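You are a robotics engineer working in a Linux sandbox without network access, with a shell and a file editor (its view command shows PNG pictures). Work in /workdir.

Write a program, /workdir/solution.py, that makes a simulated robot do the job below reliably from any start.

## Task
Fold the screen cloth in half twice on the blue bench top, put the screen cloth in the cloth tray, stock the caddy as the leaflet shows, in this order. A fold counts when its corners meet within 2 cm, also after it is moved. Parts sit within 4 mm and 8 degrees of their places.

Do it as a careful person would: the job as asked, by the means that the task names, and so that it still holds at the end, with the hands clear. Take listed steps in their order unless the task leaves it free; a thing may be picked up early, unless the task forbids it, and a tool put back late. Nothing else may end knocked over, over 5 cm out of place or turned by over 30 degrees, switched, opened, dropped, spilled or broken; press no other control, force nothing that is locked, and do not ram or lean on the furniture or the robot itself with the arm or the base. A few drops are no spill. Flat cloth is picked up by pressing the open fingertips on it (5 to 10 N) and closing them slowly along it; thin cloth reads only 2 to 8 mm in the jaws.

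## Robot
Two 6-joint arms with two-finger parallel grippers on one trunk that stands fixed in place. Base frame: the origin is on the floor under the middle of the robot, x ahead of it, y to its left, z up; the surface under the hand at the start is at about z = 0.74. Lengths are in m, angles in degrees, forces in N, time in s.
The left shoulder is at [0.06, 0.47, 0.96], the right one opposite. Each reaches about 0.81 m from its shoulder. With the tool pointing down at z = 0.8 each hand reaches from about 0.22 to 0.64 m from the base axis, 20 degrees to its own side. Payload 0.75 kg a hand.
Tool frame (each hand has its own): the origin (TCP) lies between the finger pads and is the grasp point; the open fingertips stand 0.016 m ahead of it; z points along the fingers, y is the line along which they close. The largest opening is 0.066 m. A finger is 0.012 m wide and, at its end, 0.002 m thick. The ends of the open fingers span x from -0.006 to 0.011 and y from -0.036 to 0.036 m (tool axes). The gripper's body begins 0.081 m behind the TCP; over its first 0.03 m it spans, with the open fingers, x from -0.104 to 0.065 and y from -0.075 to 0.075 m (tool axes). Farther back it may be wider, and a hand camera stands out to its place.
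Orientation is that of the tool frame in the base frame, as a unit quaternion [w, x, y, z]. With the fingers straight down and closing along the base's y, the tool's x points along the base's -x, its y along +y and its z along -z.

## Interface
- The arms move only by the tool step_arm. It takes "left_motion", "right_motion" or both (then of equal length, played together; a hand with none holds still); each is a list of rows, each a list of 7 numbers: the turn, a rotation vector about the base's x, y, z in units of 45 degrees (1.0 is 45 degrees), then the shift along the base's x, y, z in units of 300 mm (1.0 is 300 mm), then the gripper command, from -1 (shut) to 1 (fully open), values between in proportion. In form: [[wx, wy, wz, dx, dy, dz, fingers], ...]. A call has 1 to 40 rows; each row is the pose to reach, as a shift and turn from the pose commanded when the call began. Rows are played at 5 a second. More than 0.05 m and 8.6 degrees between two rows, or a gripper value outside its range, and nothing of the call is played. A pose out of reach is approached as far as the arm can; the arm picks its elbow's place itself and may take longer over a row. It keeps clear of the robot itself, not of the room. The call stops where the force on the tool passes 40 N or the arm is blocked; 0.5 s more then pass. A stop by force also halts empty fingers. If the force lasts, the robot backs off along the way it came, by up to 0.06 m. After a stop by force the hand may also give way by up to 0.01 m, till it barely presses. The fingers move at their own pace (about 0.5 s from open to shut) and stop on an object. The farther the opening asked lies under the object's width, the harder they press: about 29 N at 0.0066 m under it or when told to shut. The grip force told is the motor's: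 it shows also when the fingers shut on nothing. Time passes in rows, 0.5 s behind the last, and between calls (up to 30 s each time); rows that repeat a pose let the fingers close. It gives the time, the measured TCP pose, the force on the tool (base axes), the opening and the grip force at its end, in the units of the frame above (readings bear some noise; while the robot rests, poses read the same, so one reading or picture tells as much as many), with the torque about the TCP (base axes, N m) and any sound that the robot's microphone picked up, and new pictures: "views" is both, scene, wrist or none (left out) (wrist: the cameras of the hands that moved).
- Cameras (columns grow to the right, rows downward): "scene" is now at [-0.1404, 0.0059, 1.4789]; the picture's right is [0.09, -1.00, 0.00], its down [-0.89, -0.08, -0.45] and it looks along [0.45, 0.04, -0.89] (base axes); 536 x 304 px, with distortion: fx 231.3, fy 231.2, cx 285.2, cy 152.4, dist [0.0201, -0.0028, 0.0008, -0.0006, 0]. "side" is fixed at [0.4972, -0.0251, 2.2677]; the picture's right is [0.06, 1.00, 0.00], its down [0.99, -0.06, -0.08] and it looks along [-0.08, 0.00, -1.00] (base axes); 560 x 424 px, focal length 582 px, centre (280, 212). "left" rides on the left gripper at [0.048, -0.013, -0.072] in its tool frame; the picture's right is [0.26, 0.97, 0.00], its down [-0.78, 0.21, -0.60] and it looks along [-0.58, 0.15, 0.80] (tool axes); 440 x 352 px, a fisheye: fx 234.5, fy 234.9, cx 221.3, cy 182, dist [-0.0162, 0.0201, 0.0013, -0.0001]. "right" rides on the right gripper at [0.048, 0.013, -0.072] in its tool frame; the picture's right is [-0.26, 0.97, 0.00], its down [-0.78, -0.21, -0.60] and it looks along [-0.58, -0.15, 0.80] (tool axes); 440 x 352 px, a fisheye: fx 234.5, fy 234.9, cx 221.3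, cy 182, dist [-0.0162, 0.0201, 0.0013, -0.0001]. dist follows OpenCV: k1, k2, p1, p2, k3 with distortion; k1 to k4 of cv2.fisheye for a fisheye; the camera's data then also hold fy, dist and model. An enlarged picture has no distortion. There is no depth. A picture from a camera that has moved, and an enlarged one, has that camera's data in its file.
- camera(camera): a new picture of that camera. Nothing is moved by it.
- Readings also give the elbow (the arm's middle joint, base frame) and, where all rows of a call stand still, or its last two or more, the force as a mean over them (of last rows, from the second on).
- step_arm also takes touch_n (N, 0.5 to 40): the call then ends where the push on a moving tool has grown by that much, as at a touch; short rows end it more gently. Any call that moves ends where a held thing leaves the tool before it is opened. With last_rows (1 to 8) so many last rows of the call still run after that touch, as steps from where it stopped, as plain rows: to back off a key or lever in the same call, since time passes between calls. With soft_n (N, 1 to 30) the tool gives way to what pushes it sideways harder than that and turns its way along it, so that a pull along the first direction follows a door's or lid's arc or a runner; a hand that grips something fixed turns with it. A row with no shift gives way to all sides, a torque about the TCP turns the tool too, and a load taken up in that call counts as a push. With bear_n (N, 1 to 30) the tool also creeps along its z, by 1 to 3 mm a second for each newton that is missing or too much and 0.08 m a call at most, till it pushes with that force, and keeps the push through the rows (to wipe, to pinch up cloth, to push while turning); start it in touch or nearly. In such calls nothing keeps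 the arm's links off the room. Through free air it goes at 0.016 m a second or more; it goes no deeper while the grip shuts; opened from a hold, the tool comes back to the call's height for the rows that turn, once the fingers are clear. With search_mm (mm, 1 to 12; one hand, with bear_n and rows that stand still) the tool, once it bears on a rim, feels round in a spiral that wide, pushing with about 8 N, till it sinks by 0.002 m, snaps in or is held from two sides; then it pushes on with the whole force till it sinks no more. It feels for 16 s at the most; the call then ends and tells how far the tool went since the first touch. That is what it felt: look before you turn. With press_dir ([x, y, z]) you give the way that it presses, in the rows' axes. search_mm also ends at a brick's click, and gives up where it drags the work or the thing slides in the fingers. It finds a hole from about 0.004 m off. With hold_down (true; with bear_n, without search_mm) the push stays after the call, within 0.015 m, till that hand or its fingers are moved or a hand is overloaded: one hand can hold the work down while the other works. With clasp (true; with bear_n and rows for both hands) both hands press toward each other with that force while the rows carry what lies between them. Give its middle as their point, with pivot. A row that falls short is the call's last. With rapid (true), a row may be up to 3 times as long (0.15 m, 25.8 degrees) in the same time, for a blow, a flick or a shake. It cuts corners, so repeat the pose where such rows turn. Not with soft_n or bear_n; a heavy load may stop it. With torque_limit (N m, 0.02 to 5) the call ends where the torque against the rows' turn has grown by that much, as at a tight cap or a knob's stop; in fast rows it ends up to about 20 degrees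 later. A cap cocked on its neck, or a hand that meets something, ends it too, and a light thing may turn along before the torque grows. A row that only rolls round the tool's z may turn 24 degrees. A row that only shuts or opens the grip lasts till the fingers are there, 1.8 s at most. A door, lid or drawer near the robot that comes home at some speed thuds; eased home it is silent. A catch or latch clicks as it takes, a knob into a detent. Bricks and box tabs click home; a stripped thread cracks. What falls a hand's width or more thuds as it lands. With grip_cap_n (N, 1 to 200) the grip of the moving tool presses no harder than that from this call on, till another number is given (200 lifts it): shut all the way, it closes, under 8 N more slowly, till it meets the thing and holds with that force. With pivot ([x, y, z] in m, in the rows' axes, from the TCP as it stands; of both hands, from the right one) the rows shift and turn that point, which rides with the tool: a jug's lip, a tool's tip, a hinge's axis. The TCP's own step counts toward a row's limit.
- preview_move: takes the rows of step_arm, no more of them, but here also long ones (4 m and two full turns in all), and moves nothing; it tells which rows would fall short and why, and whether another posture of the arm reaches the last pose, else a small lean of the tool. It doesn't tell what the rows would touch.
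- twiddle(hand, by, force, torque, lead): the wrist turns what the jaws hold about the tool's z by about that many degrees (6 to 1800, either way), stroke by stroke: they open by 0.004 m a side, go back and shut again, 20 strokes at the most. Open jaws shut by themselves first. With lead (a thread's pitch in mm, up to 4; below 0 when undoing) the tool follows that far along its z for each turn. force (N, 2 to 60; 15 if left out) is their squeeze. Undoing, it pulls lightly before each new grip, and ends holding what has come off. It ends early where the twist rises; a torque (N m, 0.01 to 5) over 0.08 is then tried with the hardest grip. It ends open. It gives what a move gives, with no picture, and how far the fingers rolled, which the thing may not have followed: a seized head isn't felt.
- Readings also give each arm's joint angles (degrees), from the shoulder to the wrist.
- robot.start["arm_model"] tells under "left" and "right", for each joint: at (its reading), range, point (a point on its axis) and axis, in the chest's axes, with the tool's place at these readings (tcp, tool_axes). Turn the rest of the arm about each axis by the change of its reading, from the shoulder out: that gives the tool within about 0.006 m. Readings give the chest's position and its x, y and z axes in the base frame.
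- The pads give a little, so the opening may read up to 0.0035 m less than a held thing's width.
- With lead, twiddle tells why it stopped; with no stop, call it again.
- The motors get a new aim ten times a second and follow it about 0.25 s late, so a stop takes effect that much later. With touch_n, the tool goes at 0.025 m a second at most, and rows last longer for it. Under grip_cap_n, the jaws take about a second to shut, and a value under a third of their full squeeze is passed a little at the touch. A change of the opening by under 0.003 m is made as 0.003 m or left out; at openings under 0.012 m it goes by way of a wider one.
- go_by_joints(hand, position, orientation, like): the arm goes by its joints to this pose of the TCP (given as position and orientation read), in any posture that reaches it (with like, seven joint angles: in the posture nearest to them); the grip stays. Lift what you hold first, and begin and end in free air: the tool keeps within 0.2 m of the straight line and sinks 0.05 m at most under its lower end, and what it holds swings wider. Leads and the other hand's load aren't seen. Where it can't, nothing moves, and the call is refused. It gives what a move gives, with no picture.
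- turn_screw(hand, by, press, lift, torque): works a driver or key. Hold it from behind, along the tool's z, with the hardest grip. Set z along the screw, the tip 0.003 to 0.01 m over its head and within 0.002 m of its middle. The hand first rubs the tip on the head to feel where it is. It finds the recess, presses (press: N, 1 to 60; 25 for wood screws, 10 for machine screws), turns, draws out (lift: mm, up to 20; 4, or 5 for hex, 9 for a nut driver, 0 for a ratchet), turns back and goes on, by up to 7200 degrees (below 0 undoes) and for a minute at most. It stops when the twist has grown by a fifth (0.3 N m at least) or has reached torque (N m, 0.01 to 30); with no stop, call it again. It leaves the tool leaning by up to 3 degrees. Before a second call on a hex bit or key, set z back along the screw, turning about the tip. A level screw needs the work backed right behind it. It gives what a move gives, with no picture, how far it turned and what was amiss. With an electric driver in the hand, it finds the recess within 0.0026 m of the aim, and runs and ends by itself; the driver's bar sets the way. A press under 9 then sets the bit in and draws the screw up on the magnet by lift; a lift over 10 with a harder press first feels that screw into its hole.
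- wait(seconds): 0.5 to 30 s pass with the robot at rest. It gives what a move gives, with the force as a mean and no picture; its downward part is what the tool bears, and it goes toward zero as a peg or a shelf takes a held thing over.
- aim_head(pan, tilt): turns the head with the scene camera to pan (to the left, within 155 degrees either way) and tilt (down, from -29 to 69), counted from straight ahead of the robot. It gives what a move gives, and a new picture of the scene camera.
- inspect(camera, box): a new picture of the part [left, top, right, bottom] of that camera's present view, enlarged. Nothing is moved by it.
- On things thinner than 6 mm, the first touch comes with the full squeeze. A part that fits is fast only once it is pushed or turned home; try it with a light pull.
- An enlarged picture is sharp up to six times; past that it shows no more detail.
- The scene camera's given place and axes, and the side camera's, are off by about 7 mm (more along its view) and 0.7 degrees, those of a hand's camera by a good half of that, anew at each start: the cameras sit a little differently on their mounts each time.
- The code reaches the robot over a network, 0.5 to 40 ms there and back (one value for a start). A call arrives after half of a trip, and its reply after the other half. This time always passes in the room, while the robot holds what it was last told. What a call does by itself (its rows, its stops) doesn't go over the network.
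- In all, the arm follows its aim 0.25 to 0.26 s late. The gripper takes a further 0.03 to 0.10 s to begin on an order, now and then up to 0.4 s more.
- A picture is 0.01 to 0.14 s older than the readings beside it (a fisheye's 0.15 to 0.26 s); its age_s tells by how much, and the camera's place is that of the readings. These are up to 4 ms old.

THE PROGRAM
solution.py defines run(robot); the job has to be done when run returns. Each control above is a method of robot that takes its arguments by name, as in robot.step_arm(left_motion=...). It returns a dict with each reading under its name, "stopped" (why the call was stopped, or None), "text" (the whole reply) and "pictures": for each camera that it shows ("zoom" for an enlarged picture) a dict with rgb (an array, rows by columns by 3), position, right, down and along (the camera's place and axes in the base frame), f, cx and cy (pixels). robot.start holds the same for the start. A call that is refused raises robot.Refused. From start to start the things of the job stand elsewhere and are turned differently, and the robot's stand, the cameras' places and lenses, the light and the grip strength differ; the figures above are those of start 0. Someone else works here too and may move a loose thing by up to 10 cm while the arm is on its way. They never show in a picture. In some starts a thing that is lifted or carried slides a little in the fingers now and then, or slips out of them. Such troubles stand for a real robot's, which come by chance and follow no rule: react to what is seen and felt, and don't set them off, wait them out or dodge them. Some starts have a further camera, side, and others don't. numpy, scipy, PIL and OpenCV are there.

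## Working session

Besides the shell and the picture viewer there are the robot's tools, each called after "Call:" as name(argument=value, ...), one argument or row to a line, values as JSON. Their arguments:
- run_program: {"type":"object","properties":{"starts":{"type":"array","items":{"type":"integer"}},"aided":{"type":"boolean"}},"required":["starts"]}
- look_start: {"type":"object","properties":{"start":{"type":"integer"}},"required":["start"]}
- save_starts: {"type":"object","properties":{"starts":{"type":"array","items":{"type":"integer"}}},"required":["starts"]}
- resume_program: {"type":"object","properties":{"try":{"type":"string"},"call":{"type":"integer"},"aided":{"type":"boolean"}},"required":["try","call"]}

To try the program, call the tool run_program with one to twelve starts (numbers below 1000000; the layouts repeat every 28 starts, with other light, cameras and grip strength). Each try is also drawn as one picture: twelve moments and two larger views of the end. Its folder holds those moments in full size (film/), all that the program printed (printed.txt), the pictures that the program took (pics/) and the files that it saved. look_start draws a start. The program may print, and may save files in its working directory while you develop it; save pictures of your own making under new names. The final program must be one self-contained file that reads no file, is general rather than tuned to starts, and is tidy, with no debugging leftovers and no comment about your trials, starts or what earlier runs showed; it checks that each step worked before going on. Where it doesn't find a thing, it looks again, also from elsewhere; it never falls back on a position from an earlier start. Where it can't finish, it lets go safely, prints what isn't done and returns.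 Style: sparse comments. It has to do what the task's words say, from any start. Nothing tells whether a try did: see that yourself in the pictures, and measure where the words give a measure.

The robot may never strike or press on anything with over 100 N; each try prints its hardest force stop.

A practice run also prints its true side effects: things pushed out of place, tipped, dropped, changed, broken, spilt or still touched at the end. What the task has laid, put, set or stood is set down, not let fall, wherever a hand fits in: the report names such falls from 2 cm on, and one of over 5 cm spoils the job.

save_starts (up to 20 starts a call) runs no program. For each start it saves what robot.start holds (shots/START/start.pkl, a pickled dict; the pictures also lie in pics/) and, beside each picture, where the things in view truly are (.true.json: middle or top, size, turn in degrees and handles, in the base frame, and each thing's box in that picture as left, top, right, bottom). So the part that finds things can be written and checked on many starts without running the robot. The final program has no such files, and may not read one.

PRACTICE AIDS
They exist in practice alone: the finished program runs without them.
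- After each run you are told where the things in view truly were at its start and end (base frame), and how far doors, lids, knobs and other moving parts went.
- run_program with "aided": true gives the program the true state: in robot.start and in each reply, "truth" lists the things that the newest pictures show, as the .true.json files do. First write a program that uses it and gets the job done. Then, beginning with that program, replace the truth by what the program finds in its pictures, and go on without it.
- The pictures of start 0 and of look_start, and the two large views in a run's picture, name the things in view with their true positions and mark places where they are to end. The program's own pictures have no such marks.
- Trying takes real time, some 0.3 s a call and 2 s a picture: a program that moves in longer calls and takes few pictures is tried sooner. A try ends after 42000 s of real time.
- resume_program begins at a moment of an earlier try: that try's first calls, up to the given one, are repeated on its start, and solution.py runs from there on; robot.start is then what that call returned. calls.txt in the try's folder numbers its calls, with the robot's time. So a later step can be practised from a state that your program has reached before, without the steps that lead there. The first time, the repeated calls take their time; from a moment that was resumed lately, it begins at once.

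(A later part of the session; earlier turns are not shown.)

```bash
cd /workdir && wc -l src/* && cat tools/mk.sh tools/final.py && cat src/f_cloth.py
```

```text
  170 src/a_base.py
  284 src/b_rig.py
   53 src/c_room.py
  119 src/c_see.py
  250 src/c_things.py
  173 src/d_bench.py
  217 src/e_parts.py
  473 src/f_cloth.py
   51 src/g_run.py
 1790 total
#!/bin/sh
cd /workdir; cat src/[a-g]_*.py exp/dbg.py exp/h1.py "$@" > solution.py; python3 tools/lint.py
import glob,re,sys
src=''.join(open(f).read() for f in sorted(glob.glob('/workdir/src/[a-g]_*.py')))
src=''.join(l for l in src.splitlines(True) if not re.match(r'\s*note\(',l))
open(sys.argv[1] if len(sys.argv)>1 else '/workdir/solution.py','w').write(src)


HALF = CLOTH_SIDE / 2
EASY_REACH = 0.582
SPAN = CLOTH_SIDE - 0.036
LAYING = np.array([[0.112, 0.175], [0.106, 0.150], [0.08, 0.125], [-0.005, 0.068], [-0.045, 0.036], [-0.06, 0.03]])
INSET = 0.014
TRAY_FLOOR = 0.004
U, V = np.eye(2)


def tip_of(pose):
    return pose[:3] + axes(pose) @ [PAD_X, 0, TIP]


def incline(pose):
    return np.degrees(np.arccos(-axes(pose)[2, 2]))


def fingers_at(arm, xy, z, heading, tilt=0.0, lean=0.0, level=0.0):
    """The pose with the fingertips at a point, z over the bench; lean tips the wrist leftward.

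    For more reach it is tilted by up to level degrees more, then inclined toward the shoulder.
    """
    inward = -toward(arm.outward(xy))
    way = -np.sign(inward @ toward(heading))
    for more in np.arange(0, 60, 1.5):
        R = axes([0, 0, 0, heading, tilt + way * min(more, level), 0])
        R = turn(at(left_of(inward) * np.radians(max(0, more - level)), 0)) @ turn(at(toward(heading) * -np.radians(lean), 0)) @ R
        tcp = at(xy, BENCH + z + 0.005 * abs(R[2, 0])) - R @ [PAD_X, 0, TIP]
        if norm(tcp - R[:, 2] * arm.hand_length - arm.shoulder) < EASY_REACH:
            break
    return pose_of(tcp, R)


def hanging(rig, frame, t, z, span=SPAN):
    """Both hands at the ends of the cloth's middle line, which runs along u."""
    return {hand: fingers_at(rig.arms[hand], frame.xy(side * span / 2, t), z, frame.angle + 90 + 90 * side,
                             level=45 if z < 0.04 and frame.angle > 45 else 18 * (side > 0)) for hand, side in zip(HANDS, (1, -1))}


def closed_corner(rig, frame, s, t, z):
    return fingers_at(rig.arms["right"], frame.xy(s, t), z, frame.angle, lean=-26)


def open_corner(rig, frame, s, t, z, lean=0.0):
    return fingers_at(rig.arms["left"], frame.xy(s, t), z, frame.angle - 90, 22, lean, 18)


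def across(rig, frame, s, t, z, lean=0.0):
    return fingers_at(rig.arms["left"], frame.xy(s, t), z, frame.angle + 90, 0, -lean, 35)


def overhead(rig, frame, s, t, z):
    """The left hand over a point, with its camera on one of the packet's open sides."""
    arm, xy = rig.arms["left"], frame.xy(s, t)
    return fingers_at(arm, xy, z, min(frame.angle - np.array([90, 180]), key=lambda heading: abs(wrap(heading - arm.outward(xy)))))


def together(rig, stations, gaps=None, **options):
    return rig.move({hand: [station[hand] for station in stations] for hand in stations[0]}, gaps, **options)


def drawn_back(frame):
    """How far the strip is drawn toward the robot before it is turned over."""
    return np.clip(frame.xy(-0.132, -0.06)[0] - 0.245, 0, 0.09)


def strip_work(rig, frame):
    """The hands' poses in making a strip and folding it: hand, opening, the incline that does no harm, poses."""
    lays, back = [hanging(rig, frame, t, z) for t, z in LAYING[[1, -1]]], drawn_back(frame)
    return (("left", 0.04, 30, [lay["left"] for lay in lays]), ("right", 0.01, 36, [lay["right"] for lay in lays]),
            ("right", 0.02, 36, [closed_corner(rig, frame, s, -0.06, z) for s, z in ((-0.132, 0.014), (-0.112 - back, 0.06), (0.05 - back, 0.06), (0.11 - back, 0.02))]),
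            ("left", 0.044, 26, [open_corner(rig, frame, s, 0.045, z) for s, z in ((-0.133, 0), (-0.112 - back, 0.06), (0.12 - back, 0))]),
            ("left", 0.04, 10, [across(rig, frame, s - back, t, 0) for s, t in ((0.15, 0.06), (0.02, 0.01))]))


def strip_points(frame, open_edge=0.075):
    return at(frame.xy(*block([-HALF, -0.08, 0], [HALF, open_edge, 0], 0.02)[:, :2].T), CLOTH_Z)


def strip_merit(rig, frame, solids, edge):
    """The least clearance of cloth and hands, less a toll for long reaches."""
    outline = strip_points(frame)
    room = [clearance(outline, solids) + 0.012, outline[:, 0].min() - edge + 0.015]
    if min(room) < 0.005:
        return min(room) - 1
    toll, work = 0.3 * max(0, -clearance(strip_points(frame, LAYING[0, 0] + 0.02), solids)), strip_work(rig, frame)
    for hand, gap, harmless, poses in work:
        room.append(clearance(swept(hand, poses, gap), solids))
        toll += max(0, max(map(incline, poses)) - harmless) ** 2 * 3e-5 + max(0, max(map(rig.arms[hand].stretch, poses)) - EASY_REACH)
    return min(*room, 0.02) - toll - 4e-5 * work[0][3][-1][5] ** 2


def plan_strip(rig, near, solids, edge):
    def merit(place):
        return strip_merit(rig, Frame(place[:2], place[2]), solids, edge)
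    places = block([0.4, near[1] - 0.06, 0], [0.49, near[1] + 0.09, 0], 0.03)
    found = [max((place + [0, 0, angle] for place in places), key=merit) for angle in (0, 15)]
    for step in (0.015, 0.008, 0.004):
        changes = block([-1] * 3, [1] * 3, 1) * [step, step, 400 * step]
        found = [max(place + changes, key=merit) for place in found]
    best = max(found, key=merit)
    return Frame(best[:2], best[2]), merit(best)


def middle_line(corners):
    """The line to fold along, u pointing to the left, and its length."""
    left, right = corners[:2].mean(0), corners[2:].mean(0)
    return Frame((left + right) / 2 - 0.001 * left_of(unit(left - right)), bearing(left - right)), norm(left - right)


def slide_caddy(rig, bench, needed, pin):
    """Takes the caddy by the web between two holes and draws it off the needed points, while the left hand pins the cloth."""
    def room(shift):
        caddy = caddy_at(bench.caddy + [*shift, 0])
        return min([clearance(needed, [caddy])] + [caddy.distance(foot) - part.radius + 0.01 for part, foot in bench.parts.items()])
    if bench.caddy_drawn:
        raise Failed("the cloth is caught under the caddy")
    arm, shift = rig.arms["right"], max(0.025 * toward(np.arange(0, 360, 15)), key=room)
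    web = min(bench.caddy[:2] + spun([[-0.088, -0.002], [0.087, -0.002]], bench.caddy[2]), key=lambda xy: norm(needed[:, :2] - xy).min())
    heading = min(bench.caddy[2] + np.array([0, 180]), key=lambda heading: abs(wrap(heading - arm.outward(web))))
    start, end = (fingers_at(arm, xy, CADDY_TOP - BENCH - 0.011, heading) for xy in (web, web + shift))
    go(rig, {"left": raised(pin, 0.12)}, {"left": 0.04})
    touch_down(rig, {"left": pin}, 0.04, 14)
    travel(rig, start, TRAVEL, {"right": 0.06})
    if rig.move({"right": [raised(start, 0.025), start]}, pace=0.01):
        rig.grip({"right": 0.0}, rows=3, rest=2, grip_cap_n=GRIP)
        note("web", rig.gap("right") * 1000, shift * 1000)
        rig.move({"right": [raised(start, 0.012), raised(end, 0.012)]}, pace=0.004)
        note("slid", (rig.pose("right") - end)[:3] * 1000, rig.reading["right_force"], rig.reading["left_force"])
        note("look", "right")
        rig.move({"right": raised(end, -0.001)}, pace=0.004)
    bench.caddy_drawn = True
    release(rig, 0.055)
    park(rig, "left")
    bench.survey()


def make_room(rig, bench, corners):
    """Plans where the strip will lie; None if things stood in the way and had to be set aside."""
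    line, length = middle_line(corners)
    pinch = swept("right", [hanging(rig, line, 0, z, length - 0.036)["right"] for z in (0, 0.03, 0.06)], 0.04)
    spread = at(line.xy(*block([-HALF, -HALF, 0], [HALF, HALF, 0], 0.005)[:, :2].T), CLOTH_Z)
    if clearance(np.vstack([pinch, spread]), [caddy_at(bench.caddy)]) < 0.003:
        return slide_caddy(rig, bench, np.vstack([pinch, spread]), hanging(rig, line, 0, 0.001, length - 0.08)["left"])
    blocking = [part for part, foot in bench.parts.items() if clearance(pinch, part.solids(foot)) < 0.009]
    backdrop = [Backdrop(rig.whole)]
    frame, merit = plan_strip(rig, line.origin, bench.solids(blocking) + backdrop, bench.edge)
    if merit < 0.004:
        frame, merit = plan_strip(rig, line.origin, bench.solids(PARTS) + backdrop, bench.edge)
    needed = np.vstack([pinch, strip_points(frame)] + [swept(hand, poses, gap) for hand, gap, _, poses in strip_work(rig, frame)])
    blocking = [part for part, foot in bench.parts.items() if clearance(needed, part.solids(foot)) < 0.004 or part in blocking]
    note("plan", frame.origin * 1000, frame.angle, merit * 1000, [part.name for part in blocking])
    for part in blocking:
        Errand(bench, part).persist(Errand.set_aside, np.vstack([needed, spread]))
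    return None if blocking else frame


def rim_in(view, frame, ground=blue, height=0.0):
    points, normals = rim_on_bench(view, *cloth_rim(view, ground), CLOTH_Z + height)
    return frame.local(points), spun(normals, -frame.angle)


def edge_near(rim, place, out, width=0.025):
    """How far the rim that faces the way out lies beyond a place; None if it is not seen."""
    points, normals = rim
    beyond, aside = (points - place) @ out, cross2(points - place, np.array(out))
    good = (normals @ out > 0.75) & (np.abs(aside) < width) & (np.abs(beyond) < 0.05)
    return np.median(beyond[good]) if good.sum() > 5 else None


def corner_near(rim, place, along):
    """The open corner near a place, at the end of the cloth that faces the way along; None if it is not seen."""
    corner = np.array(place, float)
    for _ in range(2):
        end, side = edge_near(rim, corner - 0.022 * V, along, 0.018), edge_near(rim, corner - 0.025 * along, V, 0.02)
        corner += (end or 0) * along + (side or 0) * V
    return None if end is None or side is None else corner


def touch_down(rig, poses, gap, force):
    go(rig, {hand: [raised(pose, 0.028), raised(pose, 0.008)] for hand, pose in poses.items()}, dict.fromkeys(poses, gap), pace=0.008)
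    return rig.press(poses, force)


def pinch_line(rig, line, length, gap=0.04, force=8, slack=0.01):
    """Pinches the cloth near both ends of a line and lifts it a little; gives the span to carry it by."""
    poses, empty = hanging(rig, line, 0, 0.001, length - 0.036), HANDS
    for _ in range(4):
        touch_down(rig, {hand: poses[hand] for hand in empty}, gap, force)
        note("down", *[line.local(tip_of(rig.pose(hand))) * 1000 - [side * (length - 0.036) * 500, 0] for hand, side in zip(HANDS, (1, -1))])
        for hand in empty:
            for rows in (6, 2, 1):
                if rig.gap(hand) > gap / 2:
                    rig.press({hand: poses[hand]}, force - 1)
                if rig.grip({hand: 0.0}, rows=rows, rest=2, grip_cap_n=20):
                    break
        note("pinch", [rig.gap(hand) for hand in HANDS], *[line.local(tip_of(rig.pose(hand))) * 1000 - [side * (length - 0.036) * 500, 0] for hand, side in zip(HANDS, (1, -1))], poses["right"][4], (tip_of(rig.pose("right"))[2] - BENCH) * 1000)
        if min(map(rig.gap, HANDS)) > 0.001:
            span = norm(tip_of(rig.pose("left")) - tip_of(rig.pose("right"))) - slack
            together(rig, [hanging(rig, line, 0, z, span + less) for z, less in ((0.005, 0.4 * slack), (0.012, 0), (0.025, 0))], pace=0.008)
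            if min(map(rig.gap, HANDS)) > 0.001:
                return span
            together(rig, [hanging(rig, line, 0, 0.005, span + slack)], pace=0.008)
        empty = [hand for hand in HANDS if rig.gap(hand) <= 0.001]
        go(rig, {hand: raised(poses[hand], 0.02) for hand in empty}, dict.fromkeys(empty, gap), pace=0.008, grip_cap_n=200)
    raise Failed("the cloth could not be pinched")


def take_cloth(rig, bench):
    """Gets hold of the spread cloth by its middle line; gives that line, the span and the place for the strip."""
    for _ in range(5):
        scene = see_cloth(rig)
        frame = make_room(rig, bench, corners_in(rig, scene))
        if frame is None:
            park(rig, "right")
            continue
        line, length = middle_line(corners_in(rig, scene))
        together(rig, [hanging(rig, line, 0, 0.16, CLOTH_SIDE)], dict.fromkeys(HANDS, 0.04), rest=2)
        if not has_moved(rig, scene, rig.zoom(around(line.origin, 0.25))):
            for hand in HANDS:
                match_rim(rig, rig.wrist(hand), scene)
            line, length = middle_line(corners_in(rig, scene))
            together(rig, [hanging(rig, line, 0, z, length - 0.036) for z in (0.12, 0.035)], pace=0.02)
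            if not has_moved(rig, scene, rig.zoom(around(line.origin, 0.25))):
                return line, pinch_line(rig, line, length), frame
        park(rig, *HANDS)
        bench.see_tray()
        bench.survey()
        park(rig, "right")
    raise Failed("the cloth does not stay in its place")


def lay_strip(rig, line, span, frame):
    """Lets the cloth hang in half, turns it and lays it down; the right hand keeps its hold."""
    top, over = LAYING[0, 1], Frame(frame.xy(0, LAYING[0, 0]), frame.angle)
    together(rig, [hanging(rig, line, 0, z, span) for z in (0.045, 0.1, top)], pace=0.015)
    together(rig, [hanging(rig, between(line, over, k), 0, top, span) for k in np.linspace(0.125, 1, 8)], pace=0.02, rest=6)
    note("hang", over)
    stations = [hanging(rig, frame, t, z, span) for t, z in LAYING[1:]]
    t, z = LAYING[-1]
    stations[-1]["right"] = closed_corner(rig, frame, -span / 2, t, z)
    together(rig, stations, pace=0.012)
    note("laid", [rig.gap(hand) for hand in HANDS])
    rig.grip({"left": 0.03}, rows=2, rest=1, grip_cap_n=200)
    rig.move({"left": raised(rig.pose("left"), 0.04), "right": closed_corner(rig, frame, -span / 2 - 0.004, t - 0.004, 0.013)}, pace=0.008)
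    go(rig, {"left": [hanging(rig, frame, 0.12, 0.15, 0.2)["left"], open_corner(rig, frame, -0.07, 0.17, 0.16)]})


def close_by(rig, way, gap, shift, roll=0.0, lead=0.0, force=20, till=0.0):
    """Closes the left hand while it moves along way, so that its rear finger pushes the cloth's edge."""
    steps = []
    for part in np.r_[np.linspace(0.1, 1, 10), 1, 1]:
        tip = at(-left_of(way), 0) * roll * part
        steps.append([*tip, *(at(way * (shift * part + lead * min(1, 3 * part)), 0) + np.cross(np.radians(tip), TIP * UP)), gap + (till - gap) * part])
    if not rig.push({"left": steps}, grip_cap_n=force):
        rig.grip({"left": till}, rest=2)


def straddle(rig, frame, posture, edge, t, out, gap, lean, force, outside=0.005):
    """Sets the left hand down with one finger on the cloth and the other just beyond its end, which faces out along u."""
    s = edge + out * (outside - gap / 2)
    for _ in range(3):
        touch_down(rig, {"left": posture(rig, frame, s, t, 0.002, out * lean)}, gap, force)
        rig.grip({"left": gap}, rest=1)
        pose = rig.pose("left")
        finger = max((frame.local(pose[:3] + axes(pose) @ [0.008, side * rig.gap("left") / 2, TIP]) for side in (-1, 1)), key=lambda at_: out * at_[0])
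        beyond = edge_near(rim_in(rig.wrist("left"), frame), finger, out * U, 0.02)
        note("land", (finger - [edge, t]) * 1000, beyond and beyond * 1000, (tip_of(pose)[2] - BENCH) * 1000, pose[5])
        if beyond is None or abs(beyond + outside) < 0.0055:
            break
        s += out * (beyond + outside)
        rig.move({"left": raised(pose, 0.025)}, pace=0.012)


def take_open_corner(rig, frame, corner, gap=0.04, loose=0.013):
    """Pinches both layers at the strip's near end, with the left hand; gives that corner."""
    for _ in range(3):
        go(rig, {"left": open_corner(rig, frame, corner[0] + 0.015, corner[1] - 0.005, 0.05)}, {"left": gap}, rest=2, grip_cap_n=200)
        seen = corner_near(rim_in(rig.wrist("left"), frame), corner, -U)
        corner = corner if seen is None else seen
        note("near", corner * 1000)
        note("save", "strip", None, frame, corner)
        straddle(rig, frame, open_corner, corner[0], corner[1] - INSET, -1, gap, 2.7, 8)
        close_by(rig, frame.u, gap, (gap - loose) / 2, lead=0.004, till=loose)
        note("cloth", frame, "f1", rig.gap("left") * 1000)
        pose = raised(rig.pose("left"), 0.003)
        rig.move({"left": pose}, pace=0.002)
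        rig.move({"left": pose - [*0.003 * frame.u, 0, 0, 0, 0]}, {"left": 0.0}, pace=0.002, rest=3)
        note("closed", rig.gap("left") * 1000)
        for _ in range(2):
            if rig.gap("left") > 0.0075:
                rig.grip({"left": rig.gap("left") + 0.006}, rest=1)
                rig.grip({"left": 0.0}, rest=2, grip_cap_n=200)
                note("again", rig.gap("left") * 1000)
        if rig.gap("left") > 0.0015:
            return corner
    raise Failed("the strip's end could not be pinched")


def shake_off(rig, hand, depth):
    """As long as cloth clings to a pad, the open hand goes down again and works its jaws."""
    gap, high = rig.gap(hand), rig.pose(hand)
    pads = np.array([[[PAD_X, side * (gap / 2 - 0.005), z] for z in np.linspace(-0.004, 0.004, 9)] for side in (-1, 1)])
    for _ in range(3):
        view = rig.wrist(hand)
        covered = sample(yellow(view.rgb).astype(np.float32), view.pixel(view.tool[0] + pads @ view.tool[1].T)).mean(1)
        note("cling", covered)
        if covered.max() < 0.7:
            return
        rig.move({hand: raised(high, -depth)}, pace=0.01)
        for opening in (0.004, gap):
            rig.grip({hand: opening}, rest=1)
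        rig.move({hand: high}, pace=0.015)


def fold_strip(rig, frame):
    """Takes the strip's near end by both corners and lays it on the far end; gives the packet's open corner."""
    rim = rim_in(rig.zoom(around(frame.origin, 0.2)), frame)
    near, far = (corner_near(rim, [way * HALF, 0.07], way * U) for way in (-1, 1))
    note("cloth", frame, "f1", near, far, [edge_near(rim, [s, -0.075], -V, 0.03) for s in (-0.05, 0.11)])
    if near is None or far is None:
        raise Failed("the folded strip is not to be seen")
    held, back = frame.local(tip_of(rig.pose("right"))), drawn_back(frame)
    near = take_open_corner(rig, frame, near)
    t, ahead = near[1] - INSET, frame.local(tip_of(rig.pose("left")))[0] - held[0]

    def both(s, z, ahead, aside=0.0):
        return {"left": open_corner(rig, frame, s + ahead, t + aside, z), "right": closed_corner(rig, frame, s, held[1] + 0.004 + aside, z)}
    together(rig, [both(held[0] + 0.005, 0.03, ahead), both(held[0] - back + 0.02, 0.06, ahead + 0.004)], pace=0.01, rest=2)
    note("look", "left")
    note("cloth", frame, "take", rig.gap("left") * 1000, back * 1000)
    far[0] -= max(0, back - 0.012)
    aside = far[1] - near[1]
    together(rig, [both(far[0] - s, z, ahead, aside * share) for s, z, share in ((0.22, 0.08, 0.3), (0.16, 0.088, 0.6), (0.115, 0.072, 0.9))],
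             pace=0.012, rest=2)
    seen = corner_near(rim_in(rig.wrist("left"), frame), far, U)
    note("cloth", frame, "far", far, seen)
    far = far if seen is None else seen
    aside = far[1] - near[1] - 0.003
    end = far[0] - 0.0535 + 0.4 * aside
    together(rig, [both(end - s, z, 0.012, aside) for s, z in ((0.045, 0.062), (0.015, 0.034), (0, 0.015))], pace=0.012)
    rig.move({"left": both(end, 0.012, 0.015, aside)["left"]}, pace=0.004)
    for gap, force in ((0.006, 200), (0.0, 3)):
        rig.grip({"right": gap}, rest=2, grip_cap_n=force)
    for s, z, more, pace in ((0.008, 0.012, 0.022, 0.004), (0.03, 0.012, 0.02, 0.006), (0.034, 0.055, 0.02, 0.015)):
        together(rig, [both(end + s, z, more, aside)], {"left": 0.03, "right": 0.024}, pace=pace, grip_cap_n=200)
    shake_off(rig, "right", 0.043)
    go(rig, {"right": [closed_corner(rig, frame, end - 0.02, held[1] - 0.03, 0.13), PARK["right"]]})
    return far


def flatten(rig, frame, floor, corner, sweep=0.0):
    """Presses down a corner that curls up, after a low sweep toward it."""
    def finger(back, height):
        return overhead(rig, frame, *(corner - 0.004 - back * np.array([1, 0.4])), floor + height)
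    go(rig, {"left": finger(sweep, 0.05)}, {"left": 0.0})
    go(rig, {"left": [finger(sweep, 0.028), finger(0.9 * sweep, 0.014), finger(0, 0.011)]}, pace=0.006)
    rig.press({"left": finger(0, 0.005)}, 4)
    go(rig, {"left": raised(rig.pose("left"), 0.04)}, pace=0.012)
    note("cloth", frame, "tap")


def trailing(packet, goal, share):
    """The packet's frame on its way to the goal, drawn crease first, so that its open end follows without skidding."""
    ahead, aside = goal.local(packet.xy(0.074)) - [0.074, 0]
    points = np.array([packet.xy(0.074), packet.xy(0.074 - max(0.06, 0.85 * aside)), goal.xy(0.074 + min(ahead, 0.18)), goal.xy(0.074)])
    while len(points) > 2:
        points = points[:-1] + share * np.diff(points, axis=0)
    way = points[0] - points[1]
    return Frame(points[0] - share * way - 0.074 * unit(way), bearing(way))


def lay_in_tray(rig, bench, frame, corner):
    """Takes the packet by its last crease and draws it into the tray; gives its frame there."""
    gap, t = 0.04, corner[1] - 0.065
    go(rig, {"left": across(rig, frame, corner[0] - 0.138, t, 0.06)}, {"left": gap}, rest=2)
    crease = corner[0] - 0.146 - (edge_near(rim_in(rig.wrist("left"), frame), [corner[0] - 0.146, t], -U, 0.02) or 0)
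    note("crease", (crease - corner[0]) * 1000)
    straddle(rig, frame, across, crease, t, -1, gap, 5, 5, 0.009)
    note("cloth", frame, "land")
    close_by(rig, frame.u, gap, 0.02, 1, 0.006, 10)
    packet, goal = Frame(frame.xy(*corner - 0.074), frame.angle), Frame(bench.tray.xy(0, 0.022), bench.tray.angle - 90)
    hold = packet.local(tip_of(rig.pose("left")))
    note("cloth", frame, "hold", hold, rig.gap("left") * 1000)
    frames = [trailing(packet, goal, share) for share in np.linspace(0, 1, 21)]
    gone = np.cumsum(norm(np.diff([f.xy(*hold) for f in frames], axis=0)))
    heights = np.minimum(np.interp(gone, [0, 0.015, 0.04, 0.1, 0.2], [0.008, 0.025, 0.037, 0.046, 0.052]),
                         np.interp(gone[-1] - gone, [0, 0.04, 0.08], [0.021, 0.043, 0.052]))
    poses = [across(rig, f, hold[0] + 0.4 * max(0, z - 0.02), hold[1], z, min(38, 12 + 1200 * way)) for f, way, z in zip(frames[1:], gone, heights)]
    rig.move({"left": poses[:9]}, pace=0.012)
    note("cloth", frames[9], "mid", rig.gap("left") * 1000)
    rig.move({"left": poses[9:]}, pace=0.012)
    note("cloth", goal, "down", rig.gap("left") * 1000)
    rig.grip({"left": 0.02}, rows=2, rest=1, grip_cap_n=200)
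    go(rig, {"left": [across(rig, goal, hold[0] - s, hold[1], z, 38) for s, z in ((0.022, 0.028), (0.035, 0.07))]}, {"left": 0.036}, pace=0.008)
    return goal


def layer_corners(view, frame, z, corner, step=0.00025):
    """How far the whole cloth reaches near a corner, and its top layer, which ends at the first sharp line."""
    places = corner + np.stack(np.meshgrid(*[np.arange(-0.05, 0.03, step)] * 2), -1)
    rgb = sample(view.rgb, view.pixel(at(frame.xy(places[..., 0], places[..., 1]), BENCH + z)))
    light, cloth, sharp = np.log(rgb[..., :2].sum(-1) + 20), grown(grown(yellow(blur(rgb, 2)), -2), 2), 0
    for angle in range(0, 180, 12):
        a, b = np.moveaxis(spun(np.stack(np.meshgrid(*[np.arange(-14, 15)] * 2), -1), angle), -1, 0)
        kernel = a * np.exp(-a * a / 3.5 - b * b / 72)
        sharp = np.maximum(sharp, np.abs(cv2.filter2D(light - blur(light, 5), -1, 2 * kernel / np.abs(kernel).sum())))
    if cloth.mean() < 0.03:
        return None
    top = places[grown(largest(grown(cloth & (sharp < max(0.025, 3 * np.median(sharp[cloth]))), -5)), 5)]
    cloth = places[cloth]
    return cloth[cloth.sum(1) > cloth.sum(1).max() - 0.014].max(0) - 0.001, top[top.sum(1).argmax()] + 0.0025


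def see_corners(rig, frame, floor, corner):
    """The packet's open corner and that of its top layer, seen from outside."""
    for _ in range(3):
        s, t = frame.local(frame.xy(*corner + 0.028) + 0.048 * toward(overhead(rig, frame, *corner, 0)[3]))
        go(rig, {"left": overhead(rig, frame, s, t, floor + 0.062)}, {"left": FULL_GAP}, rest=2)
        view = rig.wrist("left")
        pixels = view.pixel(at(frame.xy(*around(corner - 0.01, 0.04)[:, :2].T), BENCH + floor + 0.014)).clip(0, view.size - 1)
        found = layer_corners(rig.wrist("left", np.r_[pixels.min(0), pixels.max(0)]), frame, floor + 0.014, corner)
        if found is not None and np.abs(found[0] - corner).max() < 0.022:
            return found
        corner = corner - 0.03 if found is None else found[0]
    raise Failed("the folded cloth's corner is not to be seen")


def draw_top(rig, frame, floor, corner, top):
    """Pinches the top layer alone at its corner and lays that on the others, following them as they slide."""
    def fingers(s, t, z):
        return {"left": across(rig, frame, s, t - 0.022, floor + z, 2)}

    def lower_end():
        return edge_near(rim_in(rig.wrist("left"), frame, pale if floor else blue, floor + 0.004), corner - 0.036 * V, U, 0.014)
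    gap = 0.038
    s, t = top[0] + 0.004 - gap / 2, top[1]
    go(rig, fingers(s, t, 0.05), {"left": gap})
    touch_down(rig, fingers(s, t, 0.004), gap, 3)
    before = lower_end()
    close_by(rig, -frame.u, gap, 0.018)
    rig.move(fingers(frame.local(tip_of(rig.pose("left")))[0], t, 0.022), pace=0.005)
    note("cloth", frame, "pinched", rig.gap("left") * 1000)
    for z in (0.02, 0.018, 0.011):
        now = lower_end()
        s, t = corner[0] - 0.034 + (0 if None in (before, now) else now - before), corner[1] + 0.001
        note("cloth", frame, "slid", [before, now])
        rig.move(fingers(s, t, z), pace=0.005)
    rig.move(fingers(s + 0.012, t, 0.012), {"left": 0.024}, pace=0.003, grip_cap_n=200)
    together(rig, [fingers(s + 0.022, t, 0.013), fingers(s + 0.022, t, 0.05)], pace=0.006)


def even_up(rig, frame, floor, corner, overhang=None):
    """Lays the top layer's corner flat on the others; gives the open corner, its overhang, and whether the layers meet.

    The third layer may overhang the lower two and hide them; where that is not given, corner tells where they end.
    """
    rim, top = see_corners(rig, frame, floor, corner)
    note("cloth", frame, "first", rim, top - rim)
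    for last in (False, False, True):
        flatten(rig, frame, floor, top)
        rim, top = see_corners(rig, frame, floor, rim)
        if overhang is None:
            overhang = np.clip(rim[0] - corner[0], 0, 0.014)
        goal = rim - [0.7 * overhang, 0.003]
        note("cloth", frame, "seen", rim, top - rim, overhang * 1000, norm(top - goal) * 1000)
        if norm(top - goal) < 0.011 or last:
            return rim, overhang, norm(top - goal) < 0.016
        draw_top(rig, frame, floor, goal, top)
        rim, top = see_corners(rig, frame, floor, rim)
        note("cloth", frame, "drawn", rim, top - rim)
```

```bash
cd /workdir && cat src/g_run.py src/a_base.py
```

```text
def let_go(rig):
    """Lowers what the hands still hold till it rests, opens them and takes them away."""
    for hand in HANDS:
        if rig.arms[hand].order < 0.005 < 5 * rig.gap(hand):
            pose = rig.pose(hand)
            rig.move({hand: raised(pose, min(0, BENCH + 0.03 - pose[2]))}, pace=0.005, touch_n=8)
    rig.grip({hand: max(0.03, min(FULL_GAP, rig.gap(hand) + 0.01)) for hand in HANDS}, rows=3, rest=1, grip_cap_n=200)
    for hand in HANDS:
        pose = rig.pose(hand)
        rig.move({hand: [raised(pose, max(0, BENCH + 0.21 - pose[2])), PARK[hand]]})


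def do_cloth(rig, bench, undone):
    line, span, frame = take_cloth(rig, bench)
    lay_strip(rig, line, span, frame)
    corner = fold_strip(rig, frame)
    note("cloth", frame, "f2")
    flatten(rig, frame, 0.0, corner - [0.007, 0.004], 0.018)
    corner, overhang, _ = even_up(rig, frame, 0.0, corner)
    note("save", "packet", bench, frame, corner, overhang)
    undone.pop(0)
    frame = lay_in_tray(rig, bench, frame, corner)
    note("save", "tray", bench, frame)
    even_up(rig, frame, TRAY_FLOOR, np.array([0.074, 0.068]), 0.6 * overhang)
    park(rig, "left")
    undone.pop(0)


def run(robot):
    rig = Rig(robot)
    bench = Bench(rig)
    undone = ["folding the cloth", "putting it in the tray"] + ["stocking the " + part.name for part in PARTS]
    try:
        park(rig, *HANDS)
        for hand, side in (("right", -1), ("left", 1)):
            calibrate(rig, hand, side)
        bench.see_tray()
        bench.survey()
        park(rig, "right")
        do_cloth(rig, bench, undone)
        bench.survey()
        for part in PARTS:
            Errand(bench, part).persist(Errand.insert)
            undone.pop(0)
        park(rig, "right")
    except (Failed, robot.Refused) as trouble:
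        note("FAILED", trouble)
        print(f"Stopped: {trouble}. Not done: {', '.join(undone)}.")
        let_go(rig)
"""Fold the screen cloth twice, lay it in its tray and stock the cleaning caddy."""
import cv2
import numpy as np
from scipy.ndimage import gaussian_filter1d
from scipy.optimize import least_squares
from scipy.spatial import cKDTree
from scipy.spatial.transform import Rotation

HANDS = ("left", "right")
BENCH = 0.74
CLOTH_Z = BENCH + 0.001
CLOTH_SIDE = 0.30
TIP = 0.016
PAD_X = 0.003
FULL_GAP = 0.066
STIFFNESS = 1300
UP = np.array([0.0, 0.0, 1.0])


class Failed(Exception):
    pass


def norm(v):
    return np.linalg.norm(v, axis=-1)


def unit(v):
    v = np.asarray(v, float)
    return v / (norm(v)[..., None] + 1e-12)


def left_of(v):
    return np.stack([-v[..., 1], v[..., 0]], -1)


def cross2(a, b):
    return a[..., 0] * b[..., 1] - a[..., 1] * b[..., 0]


def bearing(v):
    return np.degrees(np.arctan2(v[..., 1], v[..., 0]))


def toward(degrees):
    return np.stack([np.cos(np.radians(degrees)), np.sin(np.radians(degrees))], -1)


def wrap(degrees):
    return (degrees + 180) % 360 - 180


def at(xy, z):
    xy = np.asarray(xy, float)[..., :2]
    return np.concatenate([xy, np.broadcast_to(z, xy.shape[:-1])[..., None]], -1)


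def turn(v):
    return cv2.Rodrigues(np.asarray(v, float))[0]


def turn_of(R):
    return Rotation.from_matrix(R).as_rotvec()


def axes(pose):
    """A pose is x, y, z, heading of the tool's -x, tilt of the fingers toward it, roll."""
    h, t, r = np.radians(pose[3:6])
    return turn([0, 0, h]) @ turn([0, -t, 0]) @ turn([r, 0, 0]) @ np.diag([-1.0, 1.0, -1.0])


def pose_of(p, R):
    h, t, r = Rotation.from_matrix(R @ np.diag([-1.0, 1.0, -1.0])).as_euler("ZYX", degrees=True)
    return np.array([*p, h, -t, r])


def raised(pose, by):
    return np.asarray(pose, float) + [0, 0, by, 0, 0, 0]


def rigid_fit(a, b):
    """Angle in degrees and shift that lay the plane points a on b."""
    a0, b0 = a - a.mean(0), b - b.mean(0)
    angle = np.degrees(np.arctan2(cross2(a0, b0).sum(), (a0 * b0).sum()))
    return angle, b.mean(0) - spun(a.mean(0), angle)


def spun(xy, degrees):
    xy, way = np.asarray(xy), toward(degrees)
    return xy[..., :1] * way + xy[..., 1:] * left_of(way)


class View:
    """A picture with its lens; p and R are the camera's calibrated place and axes."""

    def __init__(self, picture, owner):
        self.owner = owner
        self.rgb = np.asarray(picture["rgb"], np.float32)
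        self.f = np.array([picture["f"], picture.get("fy", picture["f"])])
        self.centre = np.array([picture["cx"], picture["cy"]])
        self.lens, self.dist = picture.get("model"), picture.get("dist")
        R = Rotation.from_matrix(np.array([picture[k] for k in ("right", "down", "along")]).T).as_matrix()
        self.given = self.p, self.R = np.array(picture["position"], float), R
        self.size = np.array(self.rgb.shape[1::-1])
        self.likeness = {}

    def bend(self, d):
        x, y, z = d[..., 0], d[..., 1], d[..., 2]
        if self.lens == "fisheye":
            r = np.hypot(x, y) + 1e-12
            t = np.arctan2(r, z)
            return d[..., :2] * (t * np.polyval([*self.dist[::-1], 1], t * t) / r)[..., None]
        z = np.maximum(z, 1e-3)
        a, b = x / z, y / z
        if self.dist is None:
            return np.stack([a, b], -1)
        k1, k2, p1, p2, k3 = self.dist
        r2 = np.minimum(a * a + b * b, 4)
        m = 1 + r2 * (k1 + r2 * (k2 + r2 * k3))
        return np.stack([a * m + 2 * p1 * a * b + p2 * (r2 + 2 * a * a),
                         b * m + 2 * p2 * a * b + p1 * (r2 + 2 * b * b)], -1)

    def pixel(self, points):
        return self.centre + self.f * self.bend((np.asarray(points) - self.p) @ self.R)

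    def rays(self, pixels):
        want = (np.asarray(pixels, float) - self.centre) / self.f
        guess = want.copy()
        for _ in range(8):
            if self.lens == "fisheye":
                t = norm(guess)[..., None] + 1e-12
                d = np.concatenate([guess / t * np.sin(t), np.cos(t)], -1)
            else:
                d = at(guess, 1.0)
            guess += want - self.bend(d)
        return unit(d)

    def ground(self, pixels, z):
        return meet_level(self.p, self.R, self.rays(pixels), z)

    def shows(self, pixels, margin=2):
        return ((pixels >= margin) & (pixels < self.size - 1 - margin)).all(-1)


def meet_level(p, R, rays, z):
    d = rays @ R.T
    return p[:2] + d[..., :2] * ((z - p[2]) / np.minimum(d[..., 2], -1e-3))[..., None]


def sample(image, pixels, outside=0.0):
    flat = np.asarray(pixels, np.float32).reshape(-1, 2)
    n = len(flat)
    grid = np.concatenate([flat, np.zeros((1024 - n % 1024, 2), np.float32)]).reshape(-1, 1024, 2)
    out = cv2.remap(image, grid, None, cv2.INTER_LINEAR, borderValue=(outside,) * 4)
    return out.reshape((-1,) + image.shape[2:])[:n].reshape(pixels.shape[:-1] + image.shape[2:])


def blur(image, sigma):
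    return cv2.GaussianBlur(np.asarray(image, np.float32), (0, 0), sigma)


def disc(radius):
    return cv2.getStructuringElement(cv2.MORPH_ELLIPSE, (2 * radius + 1,) * 2)


def grown(mask, radius):
    change = cv2.dilate if radius > 0 else cv2.erode
    return change(mask.astype(np.uint8), disc(abs(radius))) > 0
```

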